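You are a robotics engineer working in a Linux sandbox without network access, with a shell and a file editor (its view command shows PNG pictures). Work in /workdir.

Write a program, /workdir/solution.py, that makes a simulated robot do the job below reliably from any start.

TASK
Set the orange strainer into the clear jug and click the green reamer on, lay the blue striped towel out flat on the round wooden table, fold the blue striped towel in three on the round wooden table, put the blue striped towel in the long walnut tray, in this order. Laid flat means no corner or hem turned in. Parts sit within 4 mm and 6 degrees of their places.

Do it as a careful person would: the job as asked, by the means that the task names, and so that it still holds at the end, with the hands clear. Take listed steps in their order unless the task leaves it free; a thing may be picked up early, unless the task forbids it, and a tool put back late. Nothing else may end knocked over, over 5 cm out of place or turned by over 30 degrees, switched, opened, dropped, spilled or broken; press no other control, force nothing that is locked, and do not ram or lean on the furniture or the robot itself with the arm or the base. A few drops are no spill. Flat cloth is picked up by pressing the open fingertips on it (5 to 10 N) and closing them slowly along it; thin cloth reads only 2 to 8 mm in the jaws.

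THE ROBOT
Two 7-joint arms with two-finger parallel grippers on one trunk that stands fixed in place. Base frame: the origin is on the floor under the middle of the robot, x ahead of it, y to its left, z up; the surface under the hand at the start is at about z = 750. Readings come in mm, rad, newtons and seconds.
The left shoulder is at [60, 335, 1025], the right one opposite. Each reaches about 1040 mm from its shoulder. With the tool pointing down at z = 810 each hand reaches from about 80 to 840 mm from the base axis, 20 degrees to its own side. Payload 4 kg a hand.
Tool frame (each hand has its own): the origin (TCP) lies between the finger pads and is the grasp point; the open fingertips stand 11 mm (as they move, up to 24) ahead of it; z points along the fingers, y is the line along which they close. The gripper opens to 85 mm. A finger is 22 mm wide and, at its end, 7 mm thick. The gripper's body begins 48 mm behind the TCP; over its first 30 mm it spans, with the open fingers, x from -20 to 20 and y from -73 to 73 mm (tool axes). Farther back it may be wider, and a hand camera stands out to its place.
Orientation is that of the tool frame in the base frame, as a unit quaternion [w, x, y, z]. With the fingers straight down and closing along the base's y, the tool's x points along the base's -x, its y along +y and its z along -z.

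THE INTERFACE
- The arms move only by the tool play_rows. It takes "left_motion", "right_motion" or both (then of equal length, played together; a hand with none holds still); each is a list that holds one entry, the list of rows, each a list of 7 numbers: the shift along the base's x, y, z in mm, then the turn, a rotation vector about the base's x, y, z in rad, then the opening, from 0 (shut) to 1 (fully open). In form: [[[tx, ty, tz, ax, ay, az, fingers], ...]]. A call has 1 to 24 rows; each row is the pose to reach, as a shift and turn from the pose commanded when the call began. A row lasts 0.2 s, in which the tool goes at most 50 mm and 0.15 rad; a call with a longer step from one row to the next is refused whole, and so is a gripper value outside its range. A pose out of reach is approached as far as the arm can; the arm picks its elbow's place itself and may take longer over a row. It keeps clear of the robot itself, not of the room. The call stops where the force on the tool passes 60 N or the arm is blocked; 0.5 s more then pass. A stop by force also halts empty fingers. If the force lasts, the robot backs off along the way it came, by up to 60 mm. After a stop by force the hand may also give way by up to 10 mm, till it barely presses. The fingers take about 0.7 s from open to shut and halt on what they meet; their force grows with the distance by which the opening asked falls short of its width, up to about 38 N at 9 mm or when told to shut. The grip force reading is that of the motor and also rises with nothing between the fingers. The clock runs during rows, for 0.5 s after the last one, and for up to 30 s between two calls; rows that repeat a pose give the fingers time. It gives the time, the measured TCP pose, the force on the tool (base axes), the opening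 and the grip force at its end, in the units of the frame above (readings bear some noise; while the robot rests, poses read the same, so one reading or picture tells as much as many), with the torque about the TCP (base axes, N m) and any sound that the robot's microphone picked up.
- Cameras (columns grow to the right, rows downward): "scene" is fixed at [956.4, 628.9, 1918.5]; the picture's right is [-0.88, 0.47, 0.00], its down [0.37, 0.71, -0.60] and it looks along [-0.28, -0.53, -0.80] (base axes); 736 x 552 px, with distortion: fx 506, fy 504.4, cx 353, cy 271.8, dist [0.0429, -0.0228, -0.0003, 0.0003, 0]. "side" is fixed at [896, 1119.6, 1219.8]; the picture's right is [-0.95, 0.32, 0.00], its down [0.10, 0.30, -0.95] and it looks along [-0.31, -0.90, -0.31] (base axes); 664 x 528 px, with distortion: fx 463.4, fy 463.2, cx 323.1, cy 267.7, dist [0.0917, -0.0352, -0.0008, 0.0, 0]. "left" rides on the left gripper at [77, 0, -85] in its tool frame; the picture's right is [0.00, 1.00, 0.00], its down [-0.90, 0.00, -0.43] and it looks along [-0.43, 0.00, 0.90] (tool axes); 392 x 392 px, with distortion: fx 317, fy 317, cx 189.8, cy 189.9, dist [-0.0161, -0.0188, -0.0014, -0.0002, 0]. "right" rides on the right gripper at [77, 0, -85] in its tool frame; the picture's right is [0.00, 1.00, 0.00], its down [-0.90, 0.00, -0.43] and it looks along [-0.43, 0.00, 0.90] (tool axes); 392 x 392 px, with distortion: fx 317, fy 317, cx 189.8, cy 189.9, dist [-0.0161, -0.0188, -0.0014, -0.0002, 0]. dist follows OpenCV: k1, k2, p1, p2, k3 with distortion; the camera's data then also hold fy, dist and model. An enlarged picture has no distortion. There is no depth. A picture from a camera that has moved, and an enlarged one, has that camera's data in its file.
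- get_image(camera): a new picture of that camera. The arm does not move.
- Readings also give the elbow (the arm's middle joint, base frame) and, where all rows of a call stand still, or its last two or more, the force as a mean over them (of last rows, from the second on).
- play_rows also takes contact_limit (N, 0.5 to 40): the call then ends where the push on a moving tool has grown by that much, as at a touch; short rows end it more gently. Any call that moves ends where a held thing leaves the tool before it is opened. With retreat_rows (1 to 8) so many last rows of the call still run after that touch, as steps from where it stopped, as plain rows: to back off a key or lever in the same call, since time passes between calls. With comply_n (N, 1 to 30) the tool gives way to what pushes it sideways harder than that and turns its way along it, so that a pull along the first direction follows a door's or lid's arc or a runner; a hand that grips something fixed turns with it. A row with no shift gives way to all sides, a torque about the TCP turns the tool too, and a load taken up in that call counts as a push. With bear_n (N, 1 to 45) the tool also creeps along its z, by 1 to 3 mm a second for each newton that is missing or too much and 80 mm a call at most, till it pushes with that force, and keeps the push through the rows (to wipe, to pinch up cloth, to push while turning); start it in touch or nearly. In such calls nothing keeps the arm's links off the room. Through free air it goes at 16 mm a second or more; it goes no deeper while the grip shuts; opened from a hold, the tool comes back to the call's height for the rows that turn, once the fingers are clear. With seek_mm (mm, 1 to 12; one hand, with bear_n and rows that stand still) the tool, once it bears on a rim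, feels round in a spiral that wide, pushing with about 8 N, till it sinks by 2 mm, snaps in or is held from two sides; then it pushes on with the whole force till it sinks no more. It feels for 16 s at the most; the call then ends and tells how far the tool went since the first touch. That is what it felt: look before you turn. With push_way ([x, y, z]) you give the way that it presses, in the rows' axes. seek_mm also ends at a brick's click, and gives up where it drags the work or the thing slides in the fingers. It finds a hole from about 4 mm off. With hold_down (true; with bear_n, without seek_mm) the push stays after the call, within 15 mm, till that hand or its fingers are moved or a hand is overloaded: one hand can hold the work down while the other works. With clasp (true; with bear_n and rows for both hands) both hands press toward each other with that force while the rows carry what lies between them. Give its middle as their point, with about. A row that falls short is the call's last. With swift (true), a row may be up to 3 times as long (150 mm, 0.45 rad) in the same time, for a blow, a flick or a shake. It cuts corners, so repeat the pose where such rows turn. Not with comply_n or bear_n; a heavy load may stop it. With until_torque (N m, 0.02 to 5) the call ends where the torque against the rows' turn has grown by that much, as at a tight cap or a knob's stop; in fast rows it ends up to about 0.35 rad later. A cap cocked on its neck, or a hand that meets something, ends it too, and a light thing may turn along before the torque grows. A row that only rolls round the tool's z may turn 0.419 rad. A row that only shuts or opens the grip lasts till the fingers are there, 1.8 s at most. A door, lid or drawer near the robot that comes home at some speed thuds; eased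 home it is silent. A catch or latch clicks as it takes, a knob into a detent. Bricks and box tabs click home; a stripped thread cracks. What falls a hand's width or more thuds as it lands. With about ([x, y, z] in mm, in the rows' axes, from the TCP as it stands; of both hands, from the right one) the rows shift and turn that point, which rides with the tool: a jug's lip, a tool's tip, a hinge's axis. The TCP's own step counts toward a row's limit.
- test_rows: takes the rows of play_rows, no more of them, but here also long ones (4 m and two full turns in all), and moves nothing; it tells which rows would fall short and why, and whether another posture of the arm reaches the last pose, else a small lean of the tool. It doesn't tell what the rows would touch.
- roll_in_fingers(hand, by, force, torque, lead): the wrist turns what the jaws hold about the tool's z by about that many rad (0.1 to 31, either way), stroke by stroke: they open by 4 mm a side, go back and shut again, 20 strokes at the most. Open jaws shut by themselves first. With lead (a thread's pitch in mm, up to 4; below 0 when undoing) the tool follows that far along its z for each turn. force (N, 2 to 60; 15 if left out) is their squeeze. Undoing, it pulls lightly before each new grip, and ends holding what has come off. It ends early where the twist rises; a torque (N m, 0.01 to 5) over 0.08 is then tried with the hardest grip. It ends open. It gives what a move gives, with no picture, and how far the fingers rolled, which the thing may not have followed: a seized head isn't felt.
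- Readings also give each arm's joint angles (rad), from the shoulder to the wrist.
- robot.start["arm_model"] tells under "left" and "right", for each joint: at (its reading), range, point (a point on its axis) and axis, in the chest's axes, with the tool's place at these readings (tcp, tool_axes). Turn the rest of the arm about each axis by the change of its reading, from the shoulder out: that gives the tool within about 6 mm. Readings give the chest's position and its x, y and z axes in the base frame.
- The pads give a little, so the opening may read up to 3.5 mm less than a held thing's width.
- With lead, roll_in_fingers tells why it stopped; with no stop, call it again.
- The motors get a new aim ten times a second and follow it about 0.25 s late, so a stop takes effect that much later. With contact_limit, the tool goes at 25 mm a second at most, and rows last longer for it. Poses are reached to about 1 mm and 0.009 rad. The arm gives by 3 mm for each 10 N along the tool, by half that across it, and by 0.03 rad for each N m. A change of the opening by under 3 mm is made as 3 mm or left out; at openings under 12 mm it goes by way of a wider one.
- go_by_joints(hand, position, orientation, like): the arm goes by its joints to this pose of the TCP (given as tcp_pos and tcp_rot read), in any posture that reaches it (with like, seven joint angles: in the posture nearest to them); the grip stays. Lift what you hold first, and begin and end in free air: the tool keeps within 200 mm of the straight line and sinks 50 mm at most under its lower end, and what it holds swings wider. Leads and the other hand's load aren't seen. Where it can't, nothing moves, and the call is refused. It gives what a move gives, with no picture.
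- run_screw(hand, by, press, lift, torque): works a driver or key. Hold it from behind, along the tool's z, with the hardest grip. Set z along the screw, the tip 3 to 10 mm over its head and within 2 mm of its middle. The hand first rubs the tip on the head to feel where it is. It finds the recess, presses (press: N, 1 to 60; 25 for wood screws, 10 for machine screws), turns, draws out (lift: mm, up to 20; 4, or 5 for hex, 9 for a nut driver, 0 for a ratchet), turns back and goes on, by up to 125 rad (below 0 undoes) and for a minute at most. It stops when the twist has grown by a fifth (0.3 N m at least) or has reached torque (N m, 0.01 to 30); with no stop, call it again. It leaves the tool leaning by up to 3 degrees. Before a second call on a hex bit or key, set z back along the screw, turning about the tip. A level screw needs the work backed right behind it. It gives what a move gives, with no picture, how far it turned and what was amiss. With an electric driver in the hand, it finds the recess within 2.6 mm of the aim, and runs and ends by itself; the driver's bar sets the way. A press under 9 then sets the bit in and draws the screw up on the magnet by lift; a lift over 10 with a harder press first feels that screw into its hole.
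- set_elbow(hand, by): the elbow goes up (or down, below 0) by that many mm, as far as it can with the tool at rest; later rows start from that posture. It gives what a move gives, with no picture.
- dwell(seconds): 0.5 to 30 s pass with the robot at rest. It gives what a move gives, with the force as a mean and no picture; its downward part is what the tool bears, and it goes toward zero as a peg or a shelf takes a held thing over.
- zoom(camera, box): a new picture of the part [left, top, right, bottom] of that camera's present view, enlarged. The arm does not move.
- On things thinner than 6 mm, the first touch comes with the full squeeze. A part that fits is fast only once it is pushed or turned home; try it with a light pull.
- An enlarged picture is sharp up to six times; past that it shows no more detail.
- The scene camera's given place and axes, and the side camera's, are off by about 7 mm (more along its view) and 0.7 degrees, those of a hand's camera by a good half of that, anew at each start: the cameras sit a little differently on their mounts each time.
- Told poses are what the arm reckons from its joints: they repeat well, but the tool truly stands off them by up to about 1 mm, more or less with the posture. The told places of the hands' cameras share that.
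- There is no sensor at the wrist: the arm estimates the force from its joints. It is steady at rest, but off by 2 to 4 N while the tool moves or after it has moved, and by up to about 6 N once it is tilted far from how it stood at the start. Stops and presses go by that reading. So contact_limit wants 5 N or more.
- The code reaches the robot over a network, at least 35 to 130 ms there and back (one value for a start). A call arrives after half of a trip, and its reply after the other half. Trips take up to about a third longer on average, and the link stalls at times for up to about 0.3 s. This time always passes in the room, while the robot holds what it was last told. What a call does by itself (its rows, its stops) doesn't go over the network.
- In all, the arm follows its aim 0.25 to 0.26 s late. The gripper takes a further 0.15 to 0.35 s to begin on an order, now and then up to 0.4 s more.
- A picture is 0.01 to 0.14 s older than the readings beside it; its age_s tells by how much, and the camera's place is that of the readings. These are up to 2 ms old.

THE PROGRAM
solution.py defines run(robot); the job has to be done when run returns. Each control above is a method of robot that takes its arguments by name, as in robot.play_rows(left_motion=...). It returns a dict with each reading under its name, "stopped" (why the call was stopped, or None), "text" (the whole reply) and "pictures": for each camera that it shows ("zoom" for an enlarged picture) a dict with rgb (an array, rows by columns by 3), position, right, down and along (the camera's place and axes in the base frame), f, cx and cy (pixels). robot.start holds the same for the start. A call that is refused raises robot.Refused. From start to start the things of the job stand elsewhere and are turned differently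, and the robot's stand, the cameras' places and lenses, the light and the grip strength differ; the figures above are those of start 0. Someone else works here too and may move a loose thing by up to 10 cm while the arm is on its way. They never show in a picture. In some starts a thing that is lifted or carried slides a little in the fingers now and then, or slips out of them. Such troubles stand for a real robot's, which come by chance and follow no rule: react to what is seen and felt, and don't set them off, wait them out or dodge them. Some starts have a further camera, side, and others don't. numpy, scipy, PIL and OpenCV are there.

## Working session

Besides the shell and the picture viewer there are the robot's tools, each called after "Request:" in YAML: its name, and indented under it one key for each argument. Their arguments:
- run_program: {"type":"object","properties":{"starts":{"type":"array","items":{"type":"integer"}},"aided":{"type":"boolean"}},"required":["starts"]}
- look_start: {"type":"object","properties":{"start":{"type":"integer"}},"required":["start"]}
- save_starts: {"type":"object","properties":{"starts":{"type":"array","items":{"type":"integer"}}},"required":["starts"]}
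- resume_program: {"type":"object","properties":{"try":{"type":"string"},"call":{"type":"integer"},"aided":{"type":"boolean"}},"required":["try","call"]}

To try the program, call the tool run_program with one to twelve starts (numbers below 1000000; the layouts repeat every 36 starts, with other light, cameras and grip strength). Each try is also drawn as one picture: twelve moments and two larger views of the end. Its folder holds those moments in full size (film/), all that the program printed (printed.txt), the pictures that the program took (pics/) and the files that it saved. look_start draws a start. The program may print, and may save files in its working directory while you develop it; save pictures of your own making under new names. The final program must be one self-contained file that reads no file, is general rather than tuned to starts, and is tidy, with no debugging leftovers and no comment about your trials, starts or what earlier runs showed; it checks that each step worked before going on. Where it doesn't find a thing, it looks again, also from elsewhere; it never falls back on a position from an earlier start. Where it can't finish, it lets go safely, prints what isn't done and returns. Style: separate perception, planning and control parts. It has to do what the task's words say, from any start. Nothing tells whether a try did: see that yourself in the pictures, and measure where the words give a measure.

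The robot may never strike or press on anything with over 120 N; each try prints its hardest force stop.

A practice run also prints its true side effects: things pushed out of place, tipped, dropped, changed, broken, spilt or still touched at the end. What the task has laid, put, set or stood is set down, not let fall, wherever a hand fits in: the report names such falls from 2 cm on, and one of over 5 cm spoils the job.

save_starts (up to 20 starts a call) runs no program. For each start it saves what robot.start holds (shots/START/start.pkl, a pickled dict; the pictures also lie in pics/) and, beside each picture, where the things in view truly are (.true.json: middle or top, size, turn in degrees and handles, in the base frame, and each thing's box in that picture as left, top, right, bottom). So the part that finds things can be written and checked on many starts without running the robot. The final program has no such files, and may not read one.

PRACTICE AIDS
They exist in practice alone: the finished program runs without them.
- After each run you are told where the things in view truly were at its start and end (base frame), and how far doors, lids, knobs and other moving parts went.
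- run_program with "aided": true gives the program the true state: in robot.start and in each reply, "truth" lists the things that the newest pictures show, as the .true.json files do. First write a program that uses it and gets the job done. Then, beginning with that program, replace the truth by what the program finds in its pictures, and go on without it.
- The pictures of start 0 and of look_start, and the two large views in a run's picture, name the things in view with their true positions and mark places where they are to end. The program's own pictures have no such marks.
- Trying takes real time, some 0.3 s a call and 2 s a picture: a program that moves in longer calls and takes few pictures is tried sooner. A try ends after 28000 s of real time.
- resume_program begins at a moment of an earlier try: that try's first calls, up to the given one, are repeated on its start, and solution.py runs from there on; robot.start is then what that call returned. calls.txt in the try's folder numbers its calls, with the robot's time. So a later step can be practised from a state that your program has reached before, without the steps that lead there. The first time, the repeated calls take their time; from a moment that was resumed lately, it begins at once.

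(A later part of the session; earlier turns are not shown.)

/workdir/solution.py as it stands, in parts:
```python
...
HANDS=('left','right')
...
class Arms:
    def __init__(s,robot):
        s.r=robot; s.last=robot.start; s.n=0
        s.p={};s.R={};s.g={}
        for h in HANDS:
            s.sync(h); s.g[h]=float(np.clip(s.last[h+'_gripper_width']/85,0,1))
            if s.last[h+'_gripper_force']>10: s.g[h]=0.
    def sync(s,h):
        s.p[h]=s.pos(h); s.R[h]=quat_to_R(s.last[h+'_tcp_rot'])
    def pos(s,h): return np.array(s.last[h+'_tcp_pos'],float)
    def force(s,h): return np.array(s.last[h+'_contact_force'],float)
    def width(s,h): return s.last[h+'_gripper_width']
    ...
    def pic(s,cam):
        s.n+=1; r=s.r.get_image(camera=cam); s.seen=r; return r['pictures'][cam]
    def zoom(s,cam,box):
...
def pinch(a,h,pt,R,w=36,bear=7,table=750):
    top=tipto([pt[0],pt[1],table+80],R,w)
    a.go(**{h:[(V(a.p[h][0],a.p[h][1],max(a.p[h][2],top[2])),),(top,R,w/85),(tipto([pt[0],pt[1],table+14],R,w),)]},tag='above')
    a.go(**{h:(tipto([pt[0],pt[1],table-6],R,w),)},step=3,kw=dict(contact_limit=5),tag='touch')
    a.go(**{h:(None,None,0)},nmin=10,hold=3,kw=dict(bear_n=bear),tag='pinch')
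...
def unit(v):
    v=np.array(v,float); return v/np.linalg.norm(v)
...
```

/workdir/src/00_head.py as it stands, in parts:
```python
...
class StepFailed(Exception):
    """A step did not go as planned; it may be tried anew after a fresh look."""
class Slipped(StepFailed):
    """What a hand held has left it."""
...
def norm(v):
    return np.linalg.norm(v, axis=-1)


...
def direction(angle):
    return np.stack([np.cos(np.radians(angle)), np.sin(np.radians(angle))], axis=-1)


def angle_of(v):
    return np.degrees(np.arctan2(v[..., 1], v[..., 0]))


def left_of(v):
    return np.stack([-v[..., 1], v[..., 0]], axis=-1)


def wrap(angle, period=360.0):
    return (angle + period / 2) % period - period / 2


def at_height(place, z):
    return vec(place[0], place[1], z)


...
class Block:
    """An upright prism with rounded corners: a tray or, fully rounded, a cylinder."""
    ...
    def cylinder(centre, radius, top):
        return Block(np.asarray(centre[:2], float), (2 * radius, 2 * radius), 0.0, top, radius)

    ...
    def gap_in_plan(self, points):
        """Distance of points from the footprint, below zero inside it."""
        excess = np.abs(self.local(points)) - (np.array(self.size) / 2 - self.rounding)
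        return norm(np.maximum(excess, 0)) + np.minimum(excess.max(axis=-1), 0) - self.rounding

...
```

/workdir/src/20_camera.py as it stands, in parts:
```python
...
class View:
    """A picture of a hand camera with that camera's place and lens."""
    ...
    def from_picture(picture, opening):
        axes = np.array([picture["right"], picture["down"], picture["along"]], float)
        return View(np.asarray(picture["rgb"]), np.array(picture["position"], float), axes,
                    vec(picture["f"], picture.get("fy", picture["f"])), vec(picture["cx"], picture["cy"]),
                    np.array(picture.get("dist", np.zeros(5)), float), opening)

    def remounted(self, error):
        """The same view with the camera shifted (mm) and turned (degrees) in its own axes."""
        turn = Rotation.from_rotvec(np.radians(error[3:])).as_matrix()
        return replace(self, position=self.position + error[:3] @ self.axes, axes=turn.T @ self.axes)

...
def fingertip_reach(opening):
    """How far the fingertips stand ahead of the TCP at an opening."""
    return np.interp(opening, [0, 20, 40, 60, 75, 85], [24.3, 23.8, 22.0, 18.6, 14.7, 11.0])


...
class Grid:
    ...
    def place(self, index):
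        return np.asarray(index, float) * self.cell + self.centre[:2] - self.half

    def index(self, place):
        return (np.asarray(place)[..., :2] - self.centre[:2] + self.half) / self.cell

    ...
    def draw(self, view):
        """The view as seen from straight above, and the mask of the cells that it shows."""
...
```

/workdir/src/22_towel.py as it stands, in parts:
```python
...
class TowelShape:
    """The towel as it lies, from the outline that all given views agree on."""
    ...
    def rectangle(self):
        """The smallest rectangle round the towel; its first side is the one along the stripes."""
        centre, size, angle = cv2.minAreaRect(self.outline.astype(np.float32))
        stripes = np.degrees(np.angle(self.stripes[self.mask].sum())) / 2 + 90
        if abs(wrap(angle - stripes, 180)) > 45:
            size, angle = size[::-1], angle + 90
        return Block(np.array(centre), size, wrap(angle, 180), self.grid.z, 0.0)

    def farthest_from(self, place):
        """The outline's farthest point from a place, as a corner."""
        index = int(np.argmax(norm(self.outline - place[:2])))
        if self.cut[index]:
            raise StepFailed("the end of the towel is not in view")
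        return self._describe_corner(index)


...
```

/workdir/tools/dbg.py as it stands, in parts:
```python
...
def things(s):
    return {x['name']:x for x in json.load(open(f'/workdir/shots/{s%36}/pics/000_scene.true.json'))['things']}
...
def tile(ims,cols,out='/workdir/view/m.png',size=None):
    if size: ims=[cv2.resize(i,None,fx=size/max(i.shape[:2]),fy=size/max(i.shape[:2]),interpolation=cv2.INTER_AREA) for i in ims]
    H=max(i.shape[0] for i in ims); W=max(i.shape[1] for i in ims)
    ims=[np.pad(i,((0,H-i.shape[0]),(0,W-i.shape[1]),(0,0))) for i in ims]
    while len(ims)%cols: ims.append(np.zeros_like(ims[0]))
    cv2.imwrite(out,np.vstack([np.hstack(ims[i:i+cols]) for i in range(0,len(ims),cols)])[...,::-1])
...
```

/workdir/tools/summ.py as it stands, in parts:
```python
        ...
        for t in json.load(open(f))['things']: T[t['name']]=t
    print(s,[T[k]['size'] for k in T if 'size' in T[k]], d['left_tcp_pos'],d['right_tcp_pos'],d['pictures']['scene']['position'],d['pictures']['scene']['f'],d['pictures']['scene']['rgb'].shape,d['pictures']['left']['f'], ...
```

View /workdir/view/m.png

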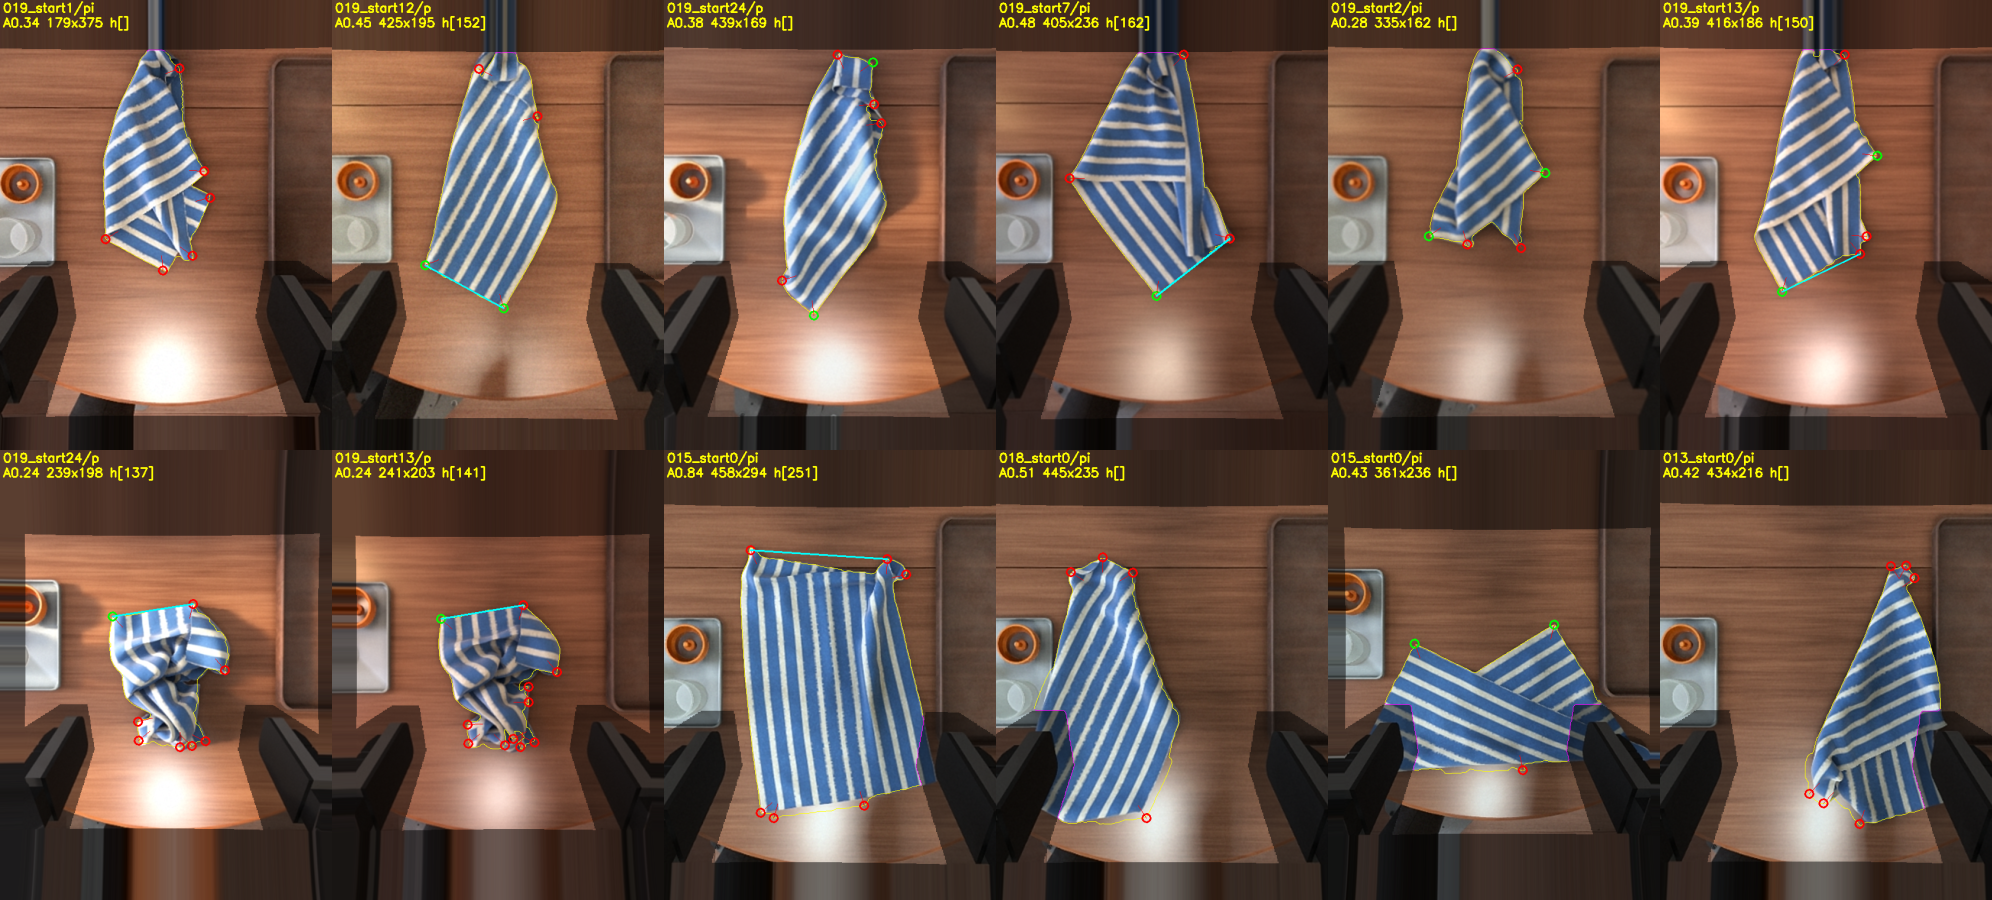

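```bash
cd /workdir && cat > src/30_planning.py <<'E'
# ======================================================================================
# Planning
# ======================================================================================
# A pose is [x, y, z, yaw, lean x, lean y, opening]: the place of the shut fingertips, the heading
# of the camera's side of the upright hand, and the way and angle by which the fingers lean.

PLACE, HEIGHT, YAW, LEAN, OPENING = slice(0, 3), 2, 3, slice(4, 6), 6
UPPER_ARM, FOREARM = 421.0, 314.4
LONGEST_REACH, SHORTEST_REACH, MOST_WRIST_BEND, MOST_WRIST_ROLL = 722.0, 280.0, 108.0, 135.0
OUT_OF_BOUNDS = 1000.0
LEANS = np.array([(x, y) for x in range(-40, 85, 5) for y in range(-80, 85, 5) if np.hypot(x, y) <= 80], float)


def make_pose(place, yaw, lean=(0.0, 0.0), opening=FULL_OPENING):
    return np.array([*place, yaw, *lean, opening], float)


def altered(pose, shift=(0.0, 0.0, 0.0), **fields):
    """A copy of a pose, shifted and with the named fields (place, height, yaw, opening) set."""
    pose = pose.copy()
    for name, value in fields.items():
        pose[dict(place=PLACE, height=HEIGHT, yaw=YAW, opening=OPENING)[name]] = value
    pose[:len(shift)] += shift
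    return pose


def tool_axes(poses):
    """Rotation matrices of poses; their columns are the tool's x, y and z."""
    yaw, zero = poses[..., YAW], np.zeros(poses.shape[:-1])
    lean = Rotation.from_rotvec(np.radians(np.stack([poses[..., 5], -poses[..., 4], zero], axis=-1)))
    turn = Rotation.from_rotvec(np.radians(np.stack([zero, zero, yaw], axis=-1)))
    return (lean * turn).as_matrix() * vec(1, -1, -1)


def tool_centre(poses):
    return poses[..., PLACE] - FINGERTIP * tool_axes(poses)[..., 2]


def pose_from_reading(position, quaternion, opening, near_yaw):
    axes = Rotation.from_quat(np.roll(quaternion, -1)).as_matrix()
    lean = unit(axes[:2, 2]) * np.degrees(np.arccos(np.clip(-axes[2, 2], -1, 1)))
    pose = make_pose(position + FINGERTIP * axes[:, 2], 0.0, lean, opening)
    side = tool_axes(pose).T @ axes[:, 0]
    return altered(pose, yaw=near_yaw + wrap(-angle_of(side) - near_yaw))


def lowest_fingertip(pose):
    """Height of the lowest point of the fingertips."""
    x, y, z = tool_axes(pose)[2]
    opening = pose[OPENING]
    return pose[HEIGHT] + (fingertip_reach(opening) - FINGERTIP) * z - 11 * abs(x) - (opening / 2 + 5) * abs(y)


def fingertips_at(pose, z):
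    """The pose raised or lowered so that its lowest fingertip is at a height."""
    return altered(pose, (0, 0, z - lowest_fingertip(pose)))


def hand_spheres(opening):
    """Spheres (x, y, z, radius, in the tool frame) that fill the hand and wrist, fingertips first."""
    half, tip = opening / 2, fingertip_reach(opening)
    fingers = [(x, side * (half + y), z, radius)
               for y, z, width, radius in ((4, tip - 6, 6, 6), (5, tip - 19, 5, 7), (7, tip - 34, 4, 10),
                                           (15, tip - 50, 5, 14))
               for x in (-width, width) for side in (-1, 1)]
    palm = [(0, y * (36 + 0.2 * opening), z, 21) for y in (-1, -0.5, 0, 0.5, 1) for z in (-58, -80)]
    wrist = [(0, 0, -115, 41)] + [(0, 0, z, 47) for z in range(-150, -320, -32)]
    camera = [(80, y, -95, 24) for y in (-12, 12)] + [(50, 0, -115, 22)]
    return np.array(fingers + palm + wrist + camera, float)


def penalty(margin, wanted):
    return (np.maximum(wanted - margin, 0) / wanted) ** 2 * 4 + OUT_OF_BOUNDS * (margin < 0)


class Planner:
    """Chooses hand poses and paths that the arms can reach and that keep clear of the things."""

    def __init__(self, shoulders):
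        self.shoulders = shoulders
        self.table_z = TABLE_Z
        self.obstacles = {}

    def bearing(self, hand, place):
        return float(angle_of(place[:2] - self.shoulders[hand][:2]))

    def reach_margin(self, hand, poses):
        fingers = tool_axes(poses)[..., 2]
        wrist = poses[:, PLACE] - (FINGERTIP + WRIST) * fingers - self.shoulders[hand]
        span = norm(wrist)[:, None]
        outward = wrist / span
        upward = UP - outward * outward[:, 2:]
        upward /= np.maximum(norm(upward), 1e-6)[:, None]
        run = (span ** 2 + UPPER_ARM ** 2 - FOREARM ** 2) / (2 * span)
        elbow = outward * run + upward * np.sqrt(np.maximum(UPPER_ARM ** 2 - run ** 2, 0))
        bend = np.degrees(np.arccos(np.clip(np.sum((wrist - elbow) * fingers, axis=1) / FOREARM, -1, 1)))
        roll = np.abs(poses[:, YAW] - angle_of(wrist))
        return np.min([LONGEST_REACH - span[:, 0], span[:, 0] - SHORTEST_REACH, 4 * (MOST_WRIST_BEND - bend),
                       4 * (MOST_WRIST_ROLL - roll), wrist[:, 0] - 60, norm(wrist[:, :2]) - 120], axis=0)

    def clearance(self, poses):
        spheres = hand_spheres(poses[0, OPENING])
        centres = tool_centre(poses)[:, None] + np.einsum("nij,mj->nmi", tool_axes(poses), spheres[:, :3])
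        gaps = [centres[:, 12:, 2] - self.table_z - spheres[12:, 3]]
        gaps += [block.gap(centres) - spheres[:, 3] for block in self.obstacles.values()]
        return np.min([gap.min(axis=1) for gap in gaps], axis=0)

    def costs(self, hand, poses):
        """Cost of poses of one opening: small if they are upright, well in reach and well clear."""
        return ((norm(poses[:, LEAN]) / 45) ** 2 + penalty(self.reach_margin(hand, poses), 15)
                + penalty(self.clearance(poses), 20))

    def best(self, hand, poses, extra=0.0):
        poses = np.array(poses)
        costs = self.costs(hand, poses) + extra
        if costs.min() >= OUT_OF_BOUNDS:
            raise StepFailed(f"the {hand} hand finds no way to {np.round(poses[0, PLACE])}")
        return poses[np.argmin(costs)]

    def level_poses(self, hand, place, opening, most_tilt):
        """Poses at a place with both fingertips at one height: every heading, tilted forward or back."""
        bearing = self.bearing(hand, place)
        return np.array([make_pose(place, yaw, direction(yaw) * tilt, opening)
                         for yaw in bearing + np.arange(-130, 131, 5)
                         for tilt in np.arange(-30, most_tilt + 1, 2)])

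    def pinch(self, hand, place, opening, heading_cost):
        """The pose with the open fingertips on the table at a place."""
        poses = self.level_poses(hand, at_height(place, self.table_z), opening, 58)
        poses[:, PLACE] += (FINGERTIP - fingertip_reach(opening)) * tool_axes(poses)[..., 2]
        poses[:, HEIGHT] += 11 * np.sin(np.radians(norm(poses[:, LEAN])))
        return self.best(hand, poses, heading_cost(poses[:, YAW]))

    def look(self, hand, target, distance, heading, slant):
        """A pose whose camera looks at a target, as near as may be at a slant from the vertical."""
        camera_tilt = np.degrees(np.arcsin(-CAMERA_AXIS[0]))
        turns, slants = (grid.ravel() for grid in np.meshgrid(np.arange(-60, 61, 10), np.arange(-20, 46, 2)))
        poses = np.array([make_pose(target, heading + turn, direction(heading + turn) * (camera_tilt + tilt))
                          for turn, tilt in zip(turns, slants)])
        poses[:, PLACE] -= tool_axes(poses) @ (distance * CAMERA_AXIS + CAMERA_PLACE - FINGERTIP * UP)
        return self.best(hand, poses, (turns / 12) ** 2 + ((slants - slant) / 4) ** 2)

    def lean_along(self, hand, path, keep_end):
        """The path with its leans chosen anew; the first pose keeps its own, and so may the last."""
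        change = np.sum((LEANS[:, None] - LEANS[None]) ** 2, axis=-1) / 60
        total, origins = np.sum((LEANS - path[0, LEAN]) ** 2, axis=-1) * 10, []
        for pose in path[1:]:
            poses = np.tile(pose, (len(LEANS), 1))
            poses[:, LEAN] = LEANS
            ways = total[None] + change
            origins.append(ways.argmin(axis=1))
            total = ways.min(axis=1) + self.costs(hand, poses)
        if keep_end:
            total = total + np.sum((LEANS - path[-1, LEAN]) ** 2, axis=-1) * 10
        chosen = [int(total.argmin())]
        for origin in origins[::-1]:
            chosen.append(origin[chosen[-1]])
        leaned = path.copy()
        leaned[1:, LEAN] = gaussian_filter1d(LEANS[chosen[::-1]], 0.7, axis=0, mode="nearest")[1:]
        if keep_end:
            leaned[-1] = path[-1]
        return leaned

    def paths(self, starts, waypoints, step, keep_end):
        """Paths of equal length for the hands, straight from waypoint to waypoint."""
        straight = subdivide({hand: np.array([starts[hand], *way]) for hand, way in waypoints.items()}, step, 6.0)
        return {hand: self.lean_along(hand, path, keep_end) for hand, path in straight.items()}


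def subdivide(paths, step, turn):
    """Paths of equal length, with poses put between so that no step is over `step` mm and `turn` degrees."""
    counts = 1
    for path in paths.values():
        change = np.diff(path, axis=0)
        angle = np.hypot(np.abs(change[:, YAW]) + 0.3 * norm(change[:, LEAN]), norm(change[:, LEAN]))
        counts = np.maximum(counts, np.ceil(np.maximum(norm(change[:, PLACE]) / step, angle / turn) - 1e-6))
    marks = np.concatenate([[0], np.cumsum(counts)])
    return {hand: np.stack([np.interp(np.arange(marks[-1] + 1), marks, column) for column in path.T], axis=-1)
            for hand, path in paths.items()}


def near_axis(angle, tolerance):
    """Cost of headings by how far they are from an axis, either way along it."""
    return lambda yaw: (wrap(yaw - angle, 180) / tolerance) ** 2


@dataclass
class Lane:
    """The free strip of table for the flat towel, from the middle of its near hem outward."""
    origin: np.ndarray
    angle: float
    z: float

    def at(self, along, left=0.0, height=0.0):
        axis = direction(self.angle)
        return at_height(self.origin + along * axis + left * left_of(axis), self.z + height)


def choose_lane(table_centre, table_z, obstacles):
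    """The lane that is nearest to the robot and clear of the table's edge and of all things."""
    along, left = np.meshgrid(np.linspace(0, TOWEL_LENGTH, 16), np.linspace(-0.5, 0.5, 11) * TOWEL_WIDTH)
    best, best_cost = None, np.inf
    for angle in np.arange(-20, 21, 2):
        axis = direction(angle)
        towel = along.reshape(-1, 1) * axis + left.reshape(-1, 1) * left_of(axis)
        origins = table_centre + np.mgrid[-470:-330:5, -200:201:5].reshape(2, -1).T
        places = origins[:, None] + towel
        edge = TABLE_RADIUS - norm(places - table_centre).max(axis=1)
        cost = origins[:, 0] / 20 + (angle / 8) ** 2 + penalty(edge, 20)
        for block in obstacles:
            cost += penalty(block.gap_in_plan(places).min(axis=1), 40)
        if cost.min() < best_cost:
            best, best_cost = Lane(origins[cost.argmin()], float(angle), table_z), cost.min()
    return best


E
cat > src/40_control.py <<'E'
# ======================================================================================
# Control
# ======================================================================================

FAST, CARRY, SLOW = 45.0, 32.0, 12.0  # mm in a row
ROW_TURN, ROWS_IN_CALL = 8.0, 24
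GIVE = 0.33  # mm by which an arm yields to a newton
CLOTH_READING = 0.5


class Arms:
    """Moves the hands, keeps their commanded poses and reads their senses."""

    def __init__(self, robot):
        self.robot, self.reading = robot, robot.start
        self.mount_error = {hand: np.zeros(6) for hand in HANDS}
        self.shoulders, self.pose = {}, {}
        chest, chest_axes = np.array(robot.start["chest position"]), np.array(robot.start["chest axes"])
        for hand in HANDS:
            model = robot.start["arm_model"][hand]
            self.shoulders[hand] = chest + np.array(model["point"][1]) @ chest_axes
            bearing = angle_of(np.array(self.reading[hand + "_tcp_pos"]) - self.shoulders[hand])
            roll = np.degrees(model["at"][6]) * np.sign(model["axis"][6][2])
            self.pose[hand] = self.measured(hand, min(self.width(hand), FULL_OPENING), bearing + roll)

    def measured(self, hand, opening, near_yaw):
        return pose_from_reading(np.array(self.reading[hand + "_tcp_pos"]), self.reading[hand + "_tcp_rot"],
                                 opening, near_yaw)

    def width(self, hand):
        return self.reading[hand + "_gripper_width"]

    def force(self, hand):
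        return np.array(self.reading[hand + "_contact_force"])

    def view(self, hand):
        picture = self.robot.get_image(camera=hand)["pictures"][hand]
        return View.from_picture(picture, self.width(hand)).remounted(self.mount_error[hand])

    def _rows(self, hand, poses):
        start = self.pose[hand]
        turns = Rotation.from_matrix(tool_axes(poses) @ tool_axes(start).T).as_rotvec()
        fingers = np.clip(poses[:, OPENING:] / FULL_OPENING, 0, 1)
        return [np.hstack([tool_centre(poses) - tool_centre(start), turns, fingers]).tolist()]

    def _call(self, paths, options):
        """Plays up to one call's rows; tells whether they ended at a touch."""
        motions = {hand + "_motion": self._rows(hand, poses) for hand, poses in paths.items()}
        self.reading = self.robot.play_rows(**motions, **options)
        stopped, astray = self.reading["stopped"], False
        for hand, poses in paths.items():
            goal = poses[-1]
            actual = self.measured(hand, goal[OPENING], goal[YAW])
            miss = max(norm(actual[PLACE] - goal[PLACE]), norm(actual[YAW:OPENING] - goal[YAW:OPENING]))
            loaded = norm(self.force(hand)) > 2 * miss
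            self.pose[hand] = actual if stopped or (miss > 2.5 and not loaded) else goal.copy()
            astray = astray or (miss > 8 and not loaded)
        if stopped and "left the tool" in stopped:
            raise Slipped("what was held has slipped")
        if stopped and "contact_limit" in options:
            return True
        if stopped or astray:
            raise StepFailed(stopped or "an arm fell short of its path")
        return False

    def follow(self, paths, step=FAST, rest=0, **options):
        """Follows paths that begin at the present poses; tells whether a touch ended them."""
        paths = {hand: np.vstack([path[1:]] + [path[-1:]] * rest)
                 for hand, path in subdivide(paths, step, ROW_TURN).items()}
        count = len(next(iter(paths.values())))
        for rows in np.array_split(np.arange(count), -(-count // ROWS_IN_CALL)):
            if self._call({hand: path[rows] for hand, path in paths.items()}, options):
                return True
        return False

    def move(self, goals, step=FAST, **options):
        """Goes straight to a pose, or through a list of poses, with each of the given hands."""
        return self.follow({hand: np.vstack([self.pose[hand], goal]) for hand, goal in goals.items()},
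                           step, **options)

    def shift(self, hands, shift, step=FAST, **options):
        return self.move({hand: altered(self.pose[hand], shift) for hand in hands}, step, **options)

    def set_opening(self, hands, opening):
        self.move({hand: altered(self.pose[hand], opening=opening) for hand in hands})

    def press_down(self, goals, newtons):
        """Lowers the hands to goals on a surface and trims their heights till each presses that hard."""
        free = {hand: self.force(hand)[2] for hand in goals}
        self.move({hand: altered(goal, (0, 0, -GIVE * newtons)) for hand, goal in goals.items()},
                  step=4, contact_limit=newtons + 4)
        for _ in range(3):
            missing = {hand: newtons - (self.force(hand)[2] - free[hand]) for hand in goals}
            trims = {hand: altered(self.pose[hand], (0, 0, -GIVE * lack))
                     for hand, lack in missing.items() if not -5 < lack < 2.5}
            if not trims:
                return
            self.move(trims)

    def holds_cloth(self, hand):
        return self.pose[hand][OPENING] == 0 and self.width(hand) > CLOTH_READING


E
cat > src/50_base.py <<'E'
# ======================================================================================
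# The task
# ======================================================================================

TRAVEL_HEIGHT = 170.0
SIDE = {"left": 1, "right": -1}


class Workplace:
    """The robot with what it knows of the table and the things on it."""

    def __init__(self, robot):
        self.arms = Arms(robot)
        self.planner = Planner(self.arms.shoulders)
        self.table_centre = None

    def carry(self, waypoints, step=CARRY, keep_end=False):
        """Takes the hands through waypoints, leaning them as reach and clearance demand."""
        self.arms.follow(self.planner.paths(self.arms.pose, waypoints, step, keep_end), step)

    def travel(self, goals):
        """Takes the hands up, over all things and down to their goals."""
        safe, waypoints = self.planner.table_z + TRAVEL_HEIGHT, {}
        for hand, goal in goals.items():
            start = self.arms.pose[hand]
            waypoints[hand] = [altered(start, height=max(start[HEIGHT], safe)),
                               altered(goal, height=max(goal[HEIGHT], safe)), goal]
        self.carry(waypoints, FAST, keep_end=True)

    def rest_pose(self, hand):
        shoulder = self.arms.shoulders[hand]
        return make_pose(shoulder + vec(330, 90 * SIDE[hand], -20), 0.0)

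    def look(self, hand, target, distance, heading, slant=0.0, park_other=True):
        goals = {hand: self.planner.look(hand, target, distance, heading, slant)}
        other = HANDS[1 - HANDS.index(hand)]
        if park_other and norm(self.arms.pose[other] - self.rest_pose(other)) > 10:
            goals[other] = self.rest_pose(other)
        self.travel(goals)
        return self.arms.view(hand)


E
cat > src/54_towel.py <<'E'
PINCH_OPENING, PINCH_FORCE, PINCH_INSET = 46.0, 7.0, 20.0
TIP_INSET = 30.0
RELEASE_OPENING = 62.0
DIAGONAL = float(np.hypot(TOWEL_LENGTH, TOWEL_WIDTH))
GRIPPED_LENGTH = PINCH_INSET + PINCH_OPENING / 2  # cloth between a hem and the fingertips that hold it


class TowelWork:
    """Flattens, folds and stows the towel."""

    def __init__(self, place):
        self.place, self.arms, self.planner = place, place.arms, place.planner
        self.lane = choose_lane(place.table_centre, self.planner.table_z, self.planner.obstacles.values())
        self.let_go_at = None

    # ---------------------------------------------------------------- looking

    def observe(self, target=None):
        """The towel's shape from two slants, so that no glare hides a hem."""
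        target = self.lane.at(200) if target is None else target
        back = at_height(direction(self.lane.angle), 0)
        for distance in (560, 640, 640):
            views = [self.place.look("right", target - back * shift, distance, self.lane.angle, slant)
                     for shift, slant in ((0, 0), (60, 16))]
            shape = TowelShape(views, target, self.lane.z + 2)
            if not shape.cut.any():
                break
            target = at_height((shape.centre + shape.outline[shape.cut].mean(axis=0)) / 2, self.lane.z)
        return shape

    def observe_near(self, hand, target, heading):
        """The part of the towel round a target, seen by one hand while the other holds on."""
        views = [self.place.look(hand, target, 300, heading, slant, park_other=False) for slant in (8, 26)]
        return TowelShape(views, target, self.lane.z + 2)

    # ---------------------------------------------------------------- gripping and letting go

    def pinch(self, grips):
        """Presses the open fingertips on the cloth, shuts them and lifts the cloth a little."""
        self.place.travel({hand: altered(grip, (0, 0, 28)) for hand, grip in grips.items()})
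        self.arms.press_down(grips, PINCH_FORCE)
        self.arms.set_opening(grips, 0)
        self.arms.shift(grips, (0, 0, 25), SLOW)
        if not all(self.arms.holds_cloth(hand) for hand in grips):
            raise StepFailed("a pinch missed the cloth")

    def let_go(self, hands, outward=(0.0, 0.0), surface=0.0):
        """Lowers what the hands hold to a surface, opens them and draws them off outward and up."""
        z = self.lane.z + surface + 6
        low = {hand: fingertips_at(self.arms.pose[hand], z) for hand in hands}
        self.arms.move(low, SLOW)
        opened = {hand: altered(pose, opening=RELEASE_OPENING) for hand, pose in low.items()}
        raised = {hand: max(pose, fingertips_at(pose, z), key=lambda p: p[HEIGHT]) for hand, pose in opened.items()}
        self.arms.move(raised, rest=4)
        self.arms.move({hand: [altered(pose, (*outward, 6)), altered(pose, (*outward, 60))]
                        for hand, pose in raised.items()}, 20)

    def tip_grip(self, hand, corner, tip_ahead=0.0):
        """A pinch across a corner's tip; `tip_ahead` is the cost of having the camera over the cloth."""
        outward = angle_of(-corner.inward)
        across = near_axis(outward, 25)
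        return self.planner.pinch(hand, corner.place + TIP_INSET * corner.inward, PINCH_OPENING,
                                  lambda yaw: across(yaw) + tip_ahead * (np.abs(wrap(yaw - outward)) > 90))

    def hem_grip(self, hand, corner, along_hem, inward):
        """A pinch at a corner that raises the short hem: across that hem, or else along the corner's diagonal."""
        liked = angle_of(left_of(unit(inward + 0.25 * along_hem)))
        return self.planner.pinch(hand, corner + PINCH_INSET * (along_hem + inward), PINCH_OPENING,
                                  near_axis(liked, 25))

    def hem_grips(self, hem):
        """Pinches at the two ends of a hem, the left hand's at the end that lies more to the left."""
        along = unit(hem.right - hem.left)
        ends = [(hem.left, along, hem.inward_left), (hem.right, -along, hem.inward_right)]
        ends.sort(key=lambda end: -end[0] @ left_of(direction(self.lane.angle)))
        return {hand: self.hem_grip(hand, *end) for hand, end in zip(HANDS, ends)}

    def held_line(self):
        return (self.arms.pose["left"] - self.arms.pose["right"])[:2]

    def carry_between(self, stations, span, across):
        """Carries the cloth between both hands through stations (middle, in the base frame) with the line
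        between the hands turned to `across` and the fingers' faces along that line."""
        start, line = (self.arms.pose["left"] + self.arms.pose["right"])[PLACE] / 2, self.held_line()
        turn = wrap(across - angle_of(line))
        yaws = {hand: across + 180 * np.round((self.arms.pose[hand][YAW] + turn - across) / 180) for hand in HANDS}
        yaws = {hand: self.within_roll(hand, yaw, stations[-1]) for hand, yaw in yaws.items()}
        middles = [start + (stations[0] - start) * share for share in (0.25, 0.5, 0.75)] + list(stations)
        shares = [0.25, 0.5, 0.75] + [1.0] * len(stations)
        waypoints = {hand: [] for hand in HANDS}
        for middle, share in zip(middles, shares):
            half = direction(angle_of(line) + share * turn) * (norm(line) + share * (span - norm(line))) / 2
            for hand in HANDS:
                pose = self.arms.pose[hand]
                waypoints[hand].append(altered(pose, SIDE[hand] * half, place=middle,
                                               yaw=pose[YAW] + share * (yaws[hand] - pose[YAW])))
        self.place.carry(waypoints)

    def within_roll(self, hand, yaw, place):
        bearing = self.planner.bearing(hand, place + at_height(SIDE[hand] * vec(0, 130), 0))
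        return float(np.clip(yaw, bearing - 115, bearing + 115))

    # ---------------------------------------------------------------- laying flat

    def draw_out(self, shape):
        """Hangs the towel from one corner in the right hand and lays it along the lane's diagonal."""
        def merit(corner):
            just_held = self.let_go_at is not None and norm(corner.place - self.let_go_at) < 120
            return norm(corner.place - shape.centre) + 60 * corner.hemmed - 300 * just_held

        for corner in sorted(shape.corners, key=merit, reverse=True):
            try:
                grip = self.tip_grip("right", corner, tip_ahead=2.0)
                break
            except StepFailed:
                continue
        else:
            raise StepFailed("no corner of the towel is in reach")
        self.pinch({"right": grip})
        top, end = self.lane.at(25, 115, DIAGONAL + 25), self.lane.at(485, -125, 20)
        pose = self.arms.pose["right"]
        hanging = altered(pose, place=top, yaw=angle_of(end - top))
        self.place.carry({"right": [altered(pose, place=(pose[PLACE] + top) / 2), hanging]})
        self.shake("right")
        self.place.carry({"right": [altered(hanging, place=end)]})
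        self.let_go_at = end[:2]
        return unit((top - end)[:2])

    def shake(self, hand):
        pose = self.arms.pose[hand]
        strokes = [altered(pose, (0, 0, rise)) for rise in (-60, -60, 10, 10, -60, -60, 10, 10, 0)]
        self.arms.move({hand: strokes}, step=100, swift=True, rest=3)

    def take_trailing_corner(self, trail):
        """Pinches the end that trails from the right hand with the left, if it is a diagonal away."""
        held = self.arms.pose["right"][PLACE]
        target = at_height(held[:2] + trail * 440, self.lane.z)
        corner = self.observe_near("left", target, self.planner.bearing("left", target)).farthest_from(held)
        if norm(corner.place - held[:2]) < DIAGONAL - 85:
            return False
        self.pinch({"left": self.tip_grip("left", corner)})
        return True

    def lay_doubled(self):
        """Lays the towel down doubled along the held diagonal, so that both short hems lie open."""
        span = norm(self.held_line()) - 5
        self.carry_between([self.lane.at(320, -15, 310), self.lane.at(305, -15, 270), self.lane.at(45, -15, 25)],
                           span, self.lane.angle + 90)
        self.let_go(["right"])

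    def take_ear(self):
        """Pinches, with the right hand, the corner that is a short hem away from the left hand's."""
        held = self.arms.pose["left"][PLACE]
        expected = held[:2] + direction(self.lane.angle - 30) * (TOWEL_WIDTH - 15)
        shape = self.observe_near("right", at_height(expected + (held[:2] - expected) * 0.2, self.lane.z),
                                  self.lane.angle)
        ears = [corner for corner in shape.corners if norm(corner.place - expected) < 70]
        if not ears:
            raise StepFailed("the corner beside the held one is not to be seen")
        ear = max(ears, key=lambda corner: norm(corner.place - held[:2]))
        along_hem = direction(angle_of(ear.inward) - 45)
        self.pinch({"right": self.hem_grip("right", ear.place, along_hem, left_of(along_hem))})

    def lay_from_hem(self, span):
        """Hangs the towel from the held short hem and draws it over the table's edge along the lane."""
        hang, end = TOWEL_LENGTH, TOWEL_LENGTH - GRIPPED_LENGTH + 5
        stations = [(40, hang), (-65, hang), (-65, hang - 130), (60, 250), (260, 130), (end - 40, 35), (end, 30)]
        self.carry_between([self.lane.at(along, 0, height) for along, height in stations], span, self.lane.angle + 90)
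        self.let_go(HANDS, direction(self.lane.angle) * 35)
        self.let_go_at = None

    def flatten_once(self, shape):
        hems = [hem for hem in shape.hems() if hem.length > TOWEL_WIDTH - 45]
        if hems:
            hem = min(hems, key=lambda hem: hem.left[0] + hem.right[0])
            self.pinch(self.hem_grips(hem))
            self.lay_from_hem(norm(self.held_line()))
        elif self.take_trailing_corner(self.draw_out(shape)):
            self.lay_doubled()
            self.take_ear()
            self.lay_from_hem(norm(self.held_line()))
        else:
            self.let_go(["right"])

    # ---------------------------------------------------------------- recovering

    def put_down_what_is_held(self):
        for hand in HANDS:
            if not self.arms.holds_cloth(hand):
                pose = self.arms.pose[hand]
                self.arms.move({hand: altered(pose, opening=RELEASE_OPENING)})
                self.place.travel({hand: self.place.rest_pose(hand)})
        holding = [hand for hand in HANDS if self.arms.holds_cloth(hand)]
        if not holding:
            return
        if max(self.arms.pose[hand][HEIGHT] for hand in holding) > self.lane.z + 60:
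            offsets = {hand: SIDE[hand] * (min(norm(self.held_line()), 240) / 2 if len(holding) == 2 else 0)
                       for hand in holding}
            self.place.carry({hand: [altered(self.arms.pose[hand], place=self.lane.at(along, left, height))
                                     for along, height in ((40, 520), (330, 30))] for hand, left in offsets.items()})
        self.let_go(holding)


def is_flat(shape):
    length, width = shape.rectangle().size
    return (not shape.cut.any() and shape.area > 0.965 * TOWEL_LENGTH * TOWEL_WIDTH
            and shape.area > 0.95 * length * width
            and len(shape.corners) == 4 and all(corner.hemmed for corner in shape.corners))


E
cat > dev/hooks.py <<'E'

# ---------------- dev hooks
import traceback,time as _time,builtins,json as _json
np.set_printoptions(precision=1,suppress=True,linewidth=220)
_log=open('log.txt','w')
def log(*a):
    _log.write(' '.join(map(str,a))+'\n'); _log.flush()
_st=dict(n=0,truth={},clock=0,pics=0,shape=0,depth=0)
class Spy:
    def __init__(s,robot):
        s._r=robot; s.start=robot.start; s.Refused=robot.Refused; s._t(robot.start)
    def _t(s,r):
        for t in r.get('truth',[]): _st['truth'][t['name']]=t
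        _st['clock']=r.get('clock',_st['clock'])
    def __getattr__(s,name):
        f=getattr(s._r,name)
        def g(**kw):
            r=f(**kw); _st['n']+=1; s._t(r)
            if name=='play_rows':
                hs=[h for h in HANDS if h+'_motion' in kw]
                extra=[l for l in r['text'].split('\n') if l and not l.startswith(('clock','left_','right_','chest','left joints','right joints'))]
                log('    %3d %6.1f n%d'%(_st['n'],r['clock'],len(kw[hs[0]+'_motion'][0])),*['| %s %s F%s w%.1f g%.0f'%(h[0],np.array(r[h+'_tcp_pos']),np.array(r[h+'_contact_force']),r[h+'_gripper_width'],r[h+'_gripper_force']) for h in hs],*[e.split(';')[0].replace('the force on the tool changed by as much as was asked','CONTACT')[:160] for e in extra])
            return r
        return g
def towel_truth():
    t=_st['truth'].get('blue striped towel')
    return 'T%s top%d open%.2f'%(np.array(t['own_corners']).astype(int).tolist(),t['top_z'],t['lies_open']) if t else ''
def trace(cls,*names):
    for name in names:
        def mk(f,name):
            def g(self,*a,**k):
                log('>> %s call %d t%.0f'%(name,_st['n'],_st['clock']))
                try: r=f(self,*a,**k)
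                except Exception as e:
                    log('!! %s: %r'%(name,e)); raise
                if isinstance(r,(bool,np.bool_)): log('== %s -> %s'%(name,r))
                return r
            return g
        if hasattr(cls,name): setattr(cls,name,mk(getattr(cls,name),name))
_init=TowelShape.__init__
def _shape_init(S,views,centre,z):
    _init(S,views,centre,z); _st['shape']+=1
    im,seen=S.grid.draw(views[0]); im2,seen2=S.grid.draw(views[-1]); im[~seen]=im2[~seen]; seen=seen|seen2
    im=(np.clip(im,0,255)*(0.5+0.5*seen[...,None])).astype(np.uint8)
    px=lambda p:tuple(int(round(v)) for v in np.clip(S.grid.index(p),0,900)[::-1])
    for p,c in zip(S.outline,S.cut): cv2.circle(im,px(p),1,(255,0,255) if c else (255,255,0),-1)
    for c in S.corners: cv2.circle(im,px(c.place),8,(0,255,0) if c.hemmed else (255,0,0),2)
    for h in S.hems(): cv2.line(im,px(h.left),px(h.right),(0,255,255),2)
    r=S.rectangle(); im=np.ascontiguousarray(im[110:-110,170:-170][::-1,::-1])
    txt='A%.3f %.0fx%.0f h%s'%(S.area/135000,*r.size,[int(h.length) for h in S.hems()])
    cv2.putText(im,'#%d c%d '%(_st['shape'],_st['n'])+txt,(5,50),0,0.8,(255,255,0),2)
    cv2.imwrite('shape%02d.jpg'%_st['shape'],im[...,::-1])
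    log('## shape',_st['shape'],txt,'cut',int(S.cut.sum()),[(c.place.astype(int).tolist(),int(c.spread),int(c.hemmed)) for c in S.corners][:6],towel_truth())
TowelShape.__init__=_shape_init
trace(TowelWork,'draw_out','take_trailing_corner','lay_doubled','take_ear','lay_from_hem','put_down_what_is_held','pinch','fold','stow','let_go')
def truth_place(robot):
    T=_st['truth']; w=Workplace(robot); C=np.array(T['round wooden table']['top'])[:2]; w.table_centre=C
    w.planner.obstacles=dict(tray=Block(C+[-112,-275],TRAY_SIZE,0,775),press=Block(C+[-177,280],PRESS_TRAY_SIZE,0,762),
        jug=Block.cylinder(C+[-217,240],32,830),reamer=Block.cylinder(C+[-217,240],15,860))
    return w
E
cat > dev/r1.py <<'E'
def run(robot):
    robot=Spy(robot); w=truth_place(robot)
    for y,hd in ((100,20),(-200,0),(-500,-10)):
        w.look('right',vec(640,y,750),620,hd)
    tw=TowelWork(w); log('lane',tw.lane.origin-w.table_centre,tw.lane.angle)
    for i in range(6):
        try:
            s=tw.observe()
            if is_flat(s): log('FLAT'); break
            if i<5 and _st['clock']<330: tw.flatten_once(s)
            else: break
        except StepFailed as e:
            log('failed',e); tw.put_down_what_is_held()
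E
cat > tools/build.sh <<'E'
#!/bin/bash
cd /workdir
if [ -z "$1" ]; then cat src/*.py | sed -e :a -e '/^\n*$/{$d;N;ba' -e '}' > solution.py; else cat src/*.py dev/hooks.py dev/$1.py > solution.py; fi
python3 -m py_compile solution.py && wc -l solution.py; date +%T
E
chmod +x tools/build.sh; tools/build.sh r1
```

```text
994 solution.py
15:13:59
```

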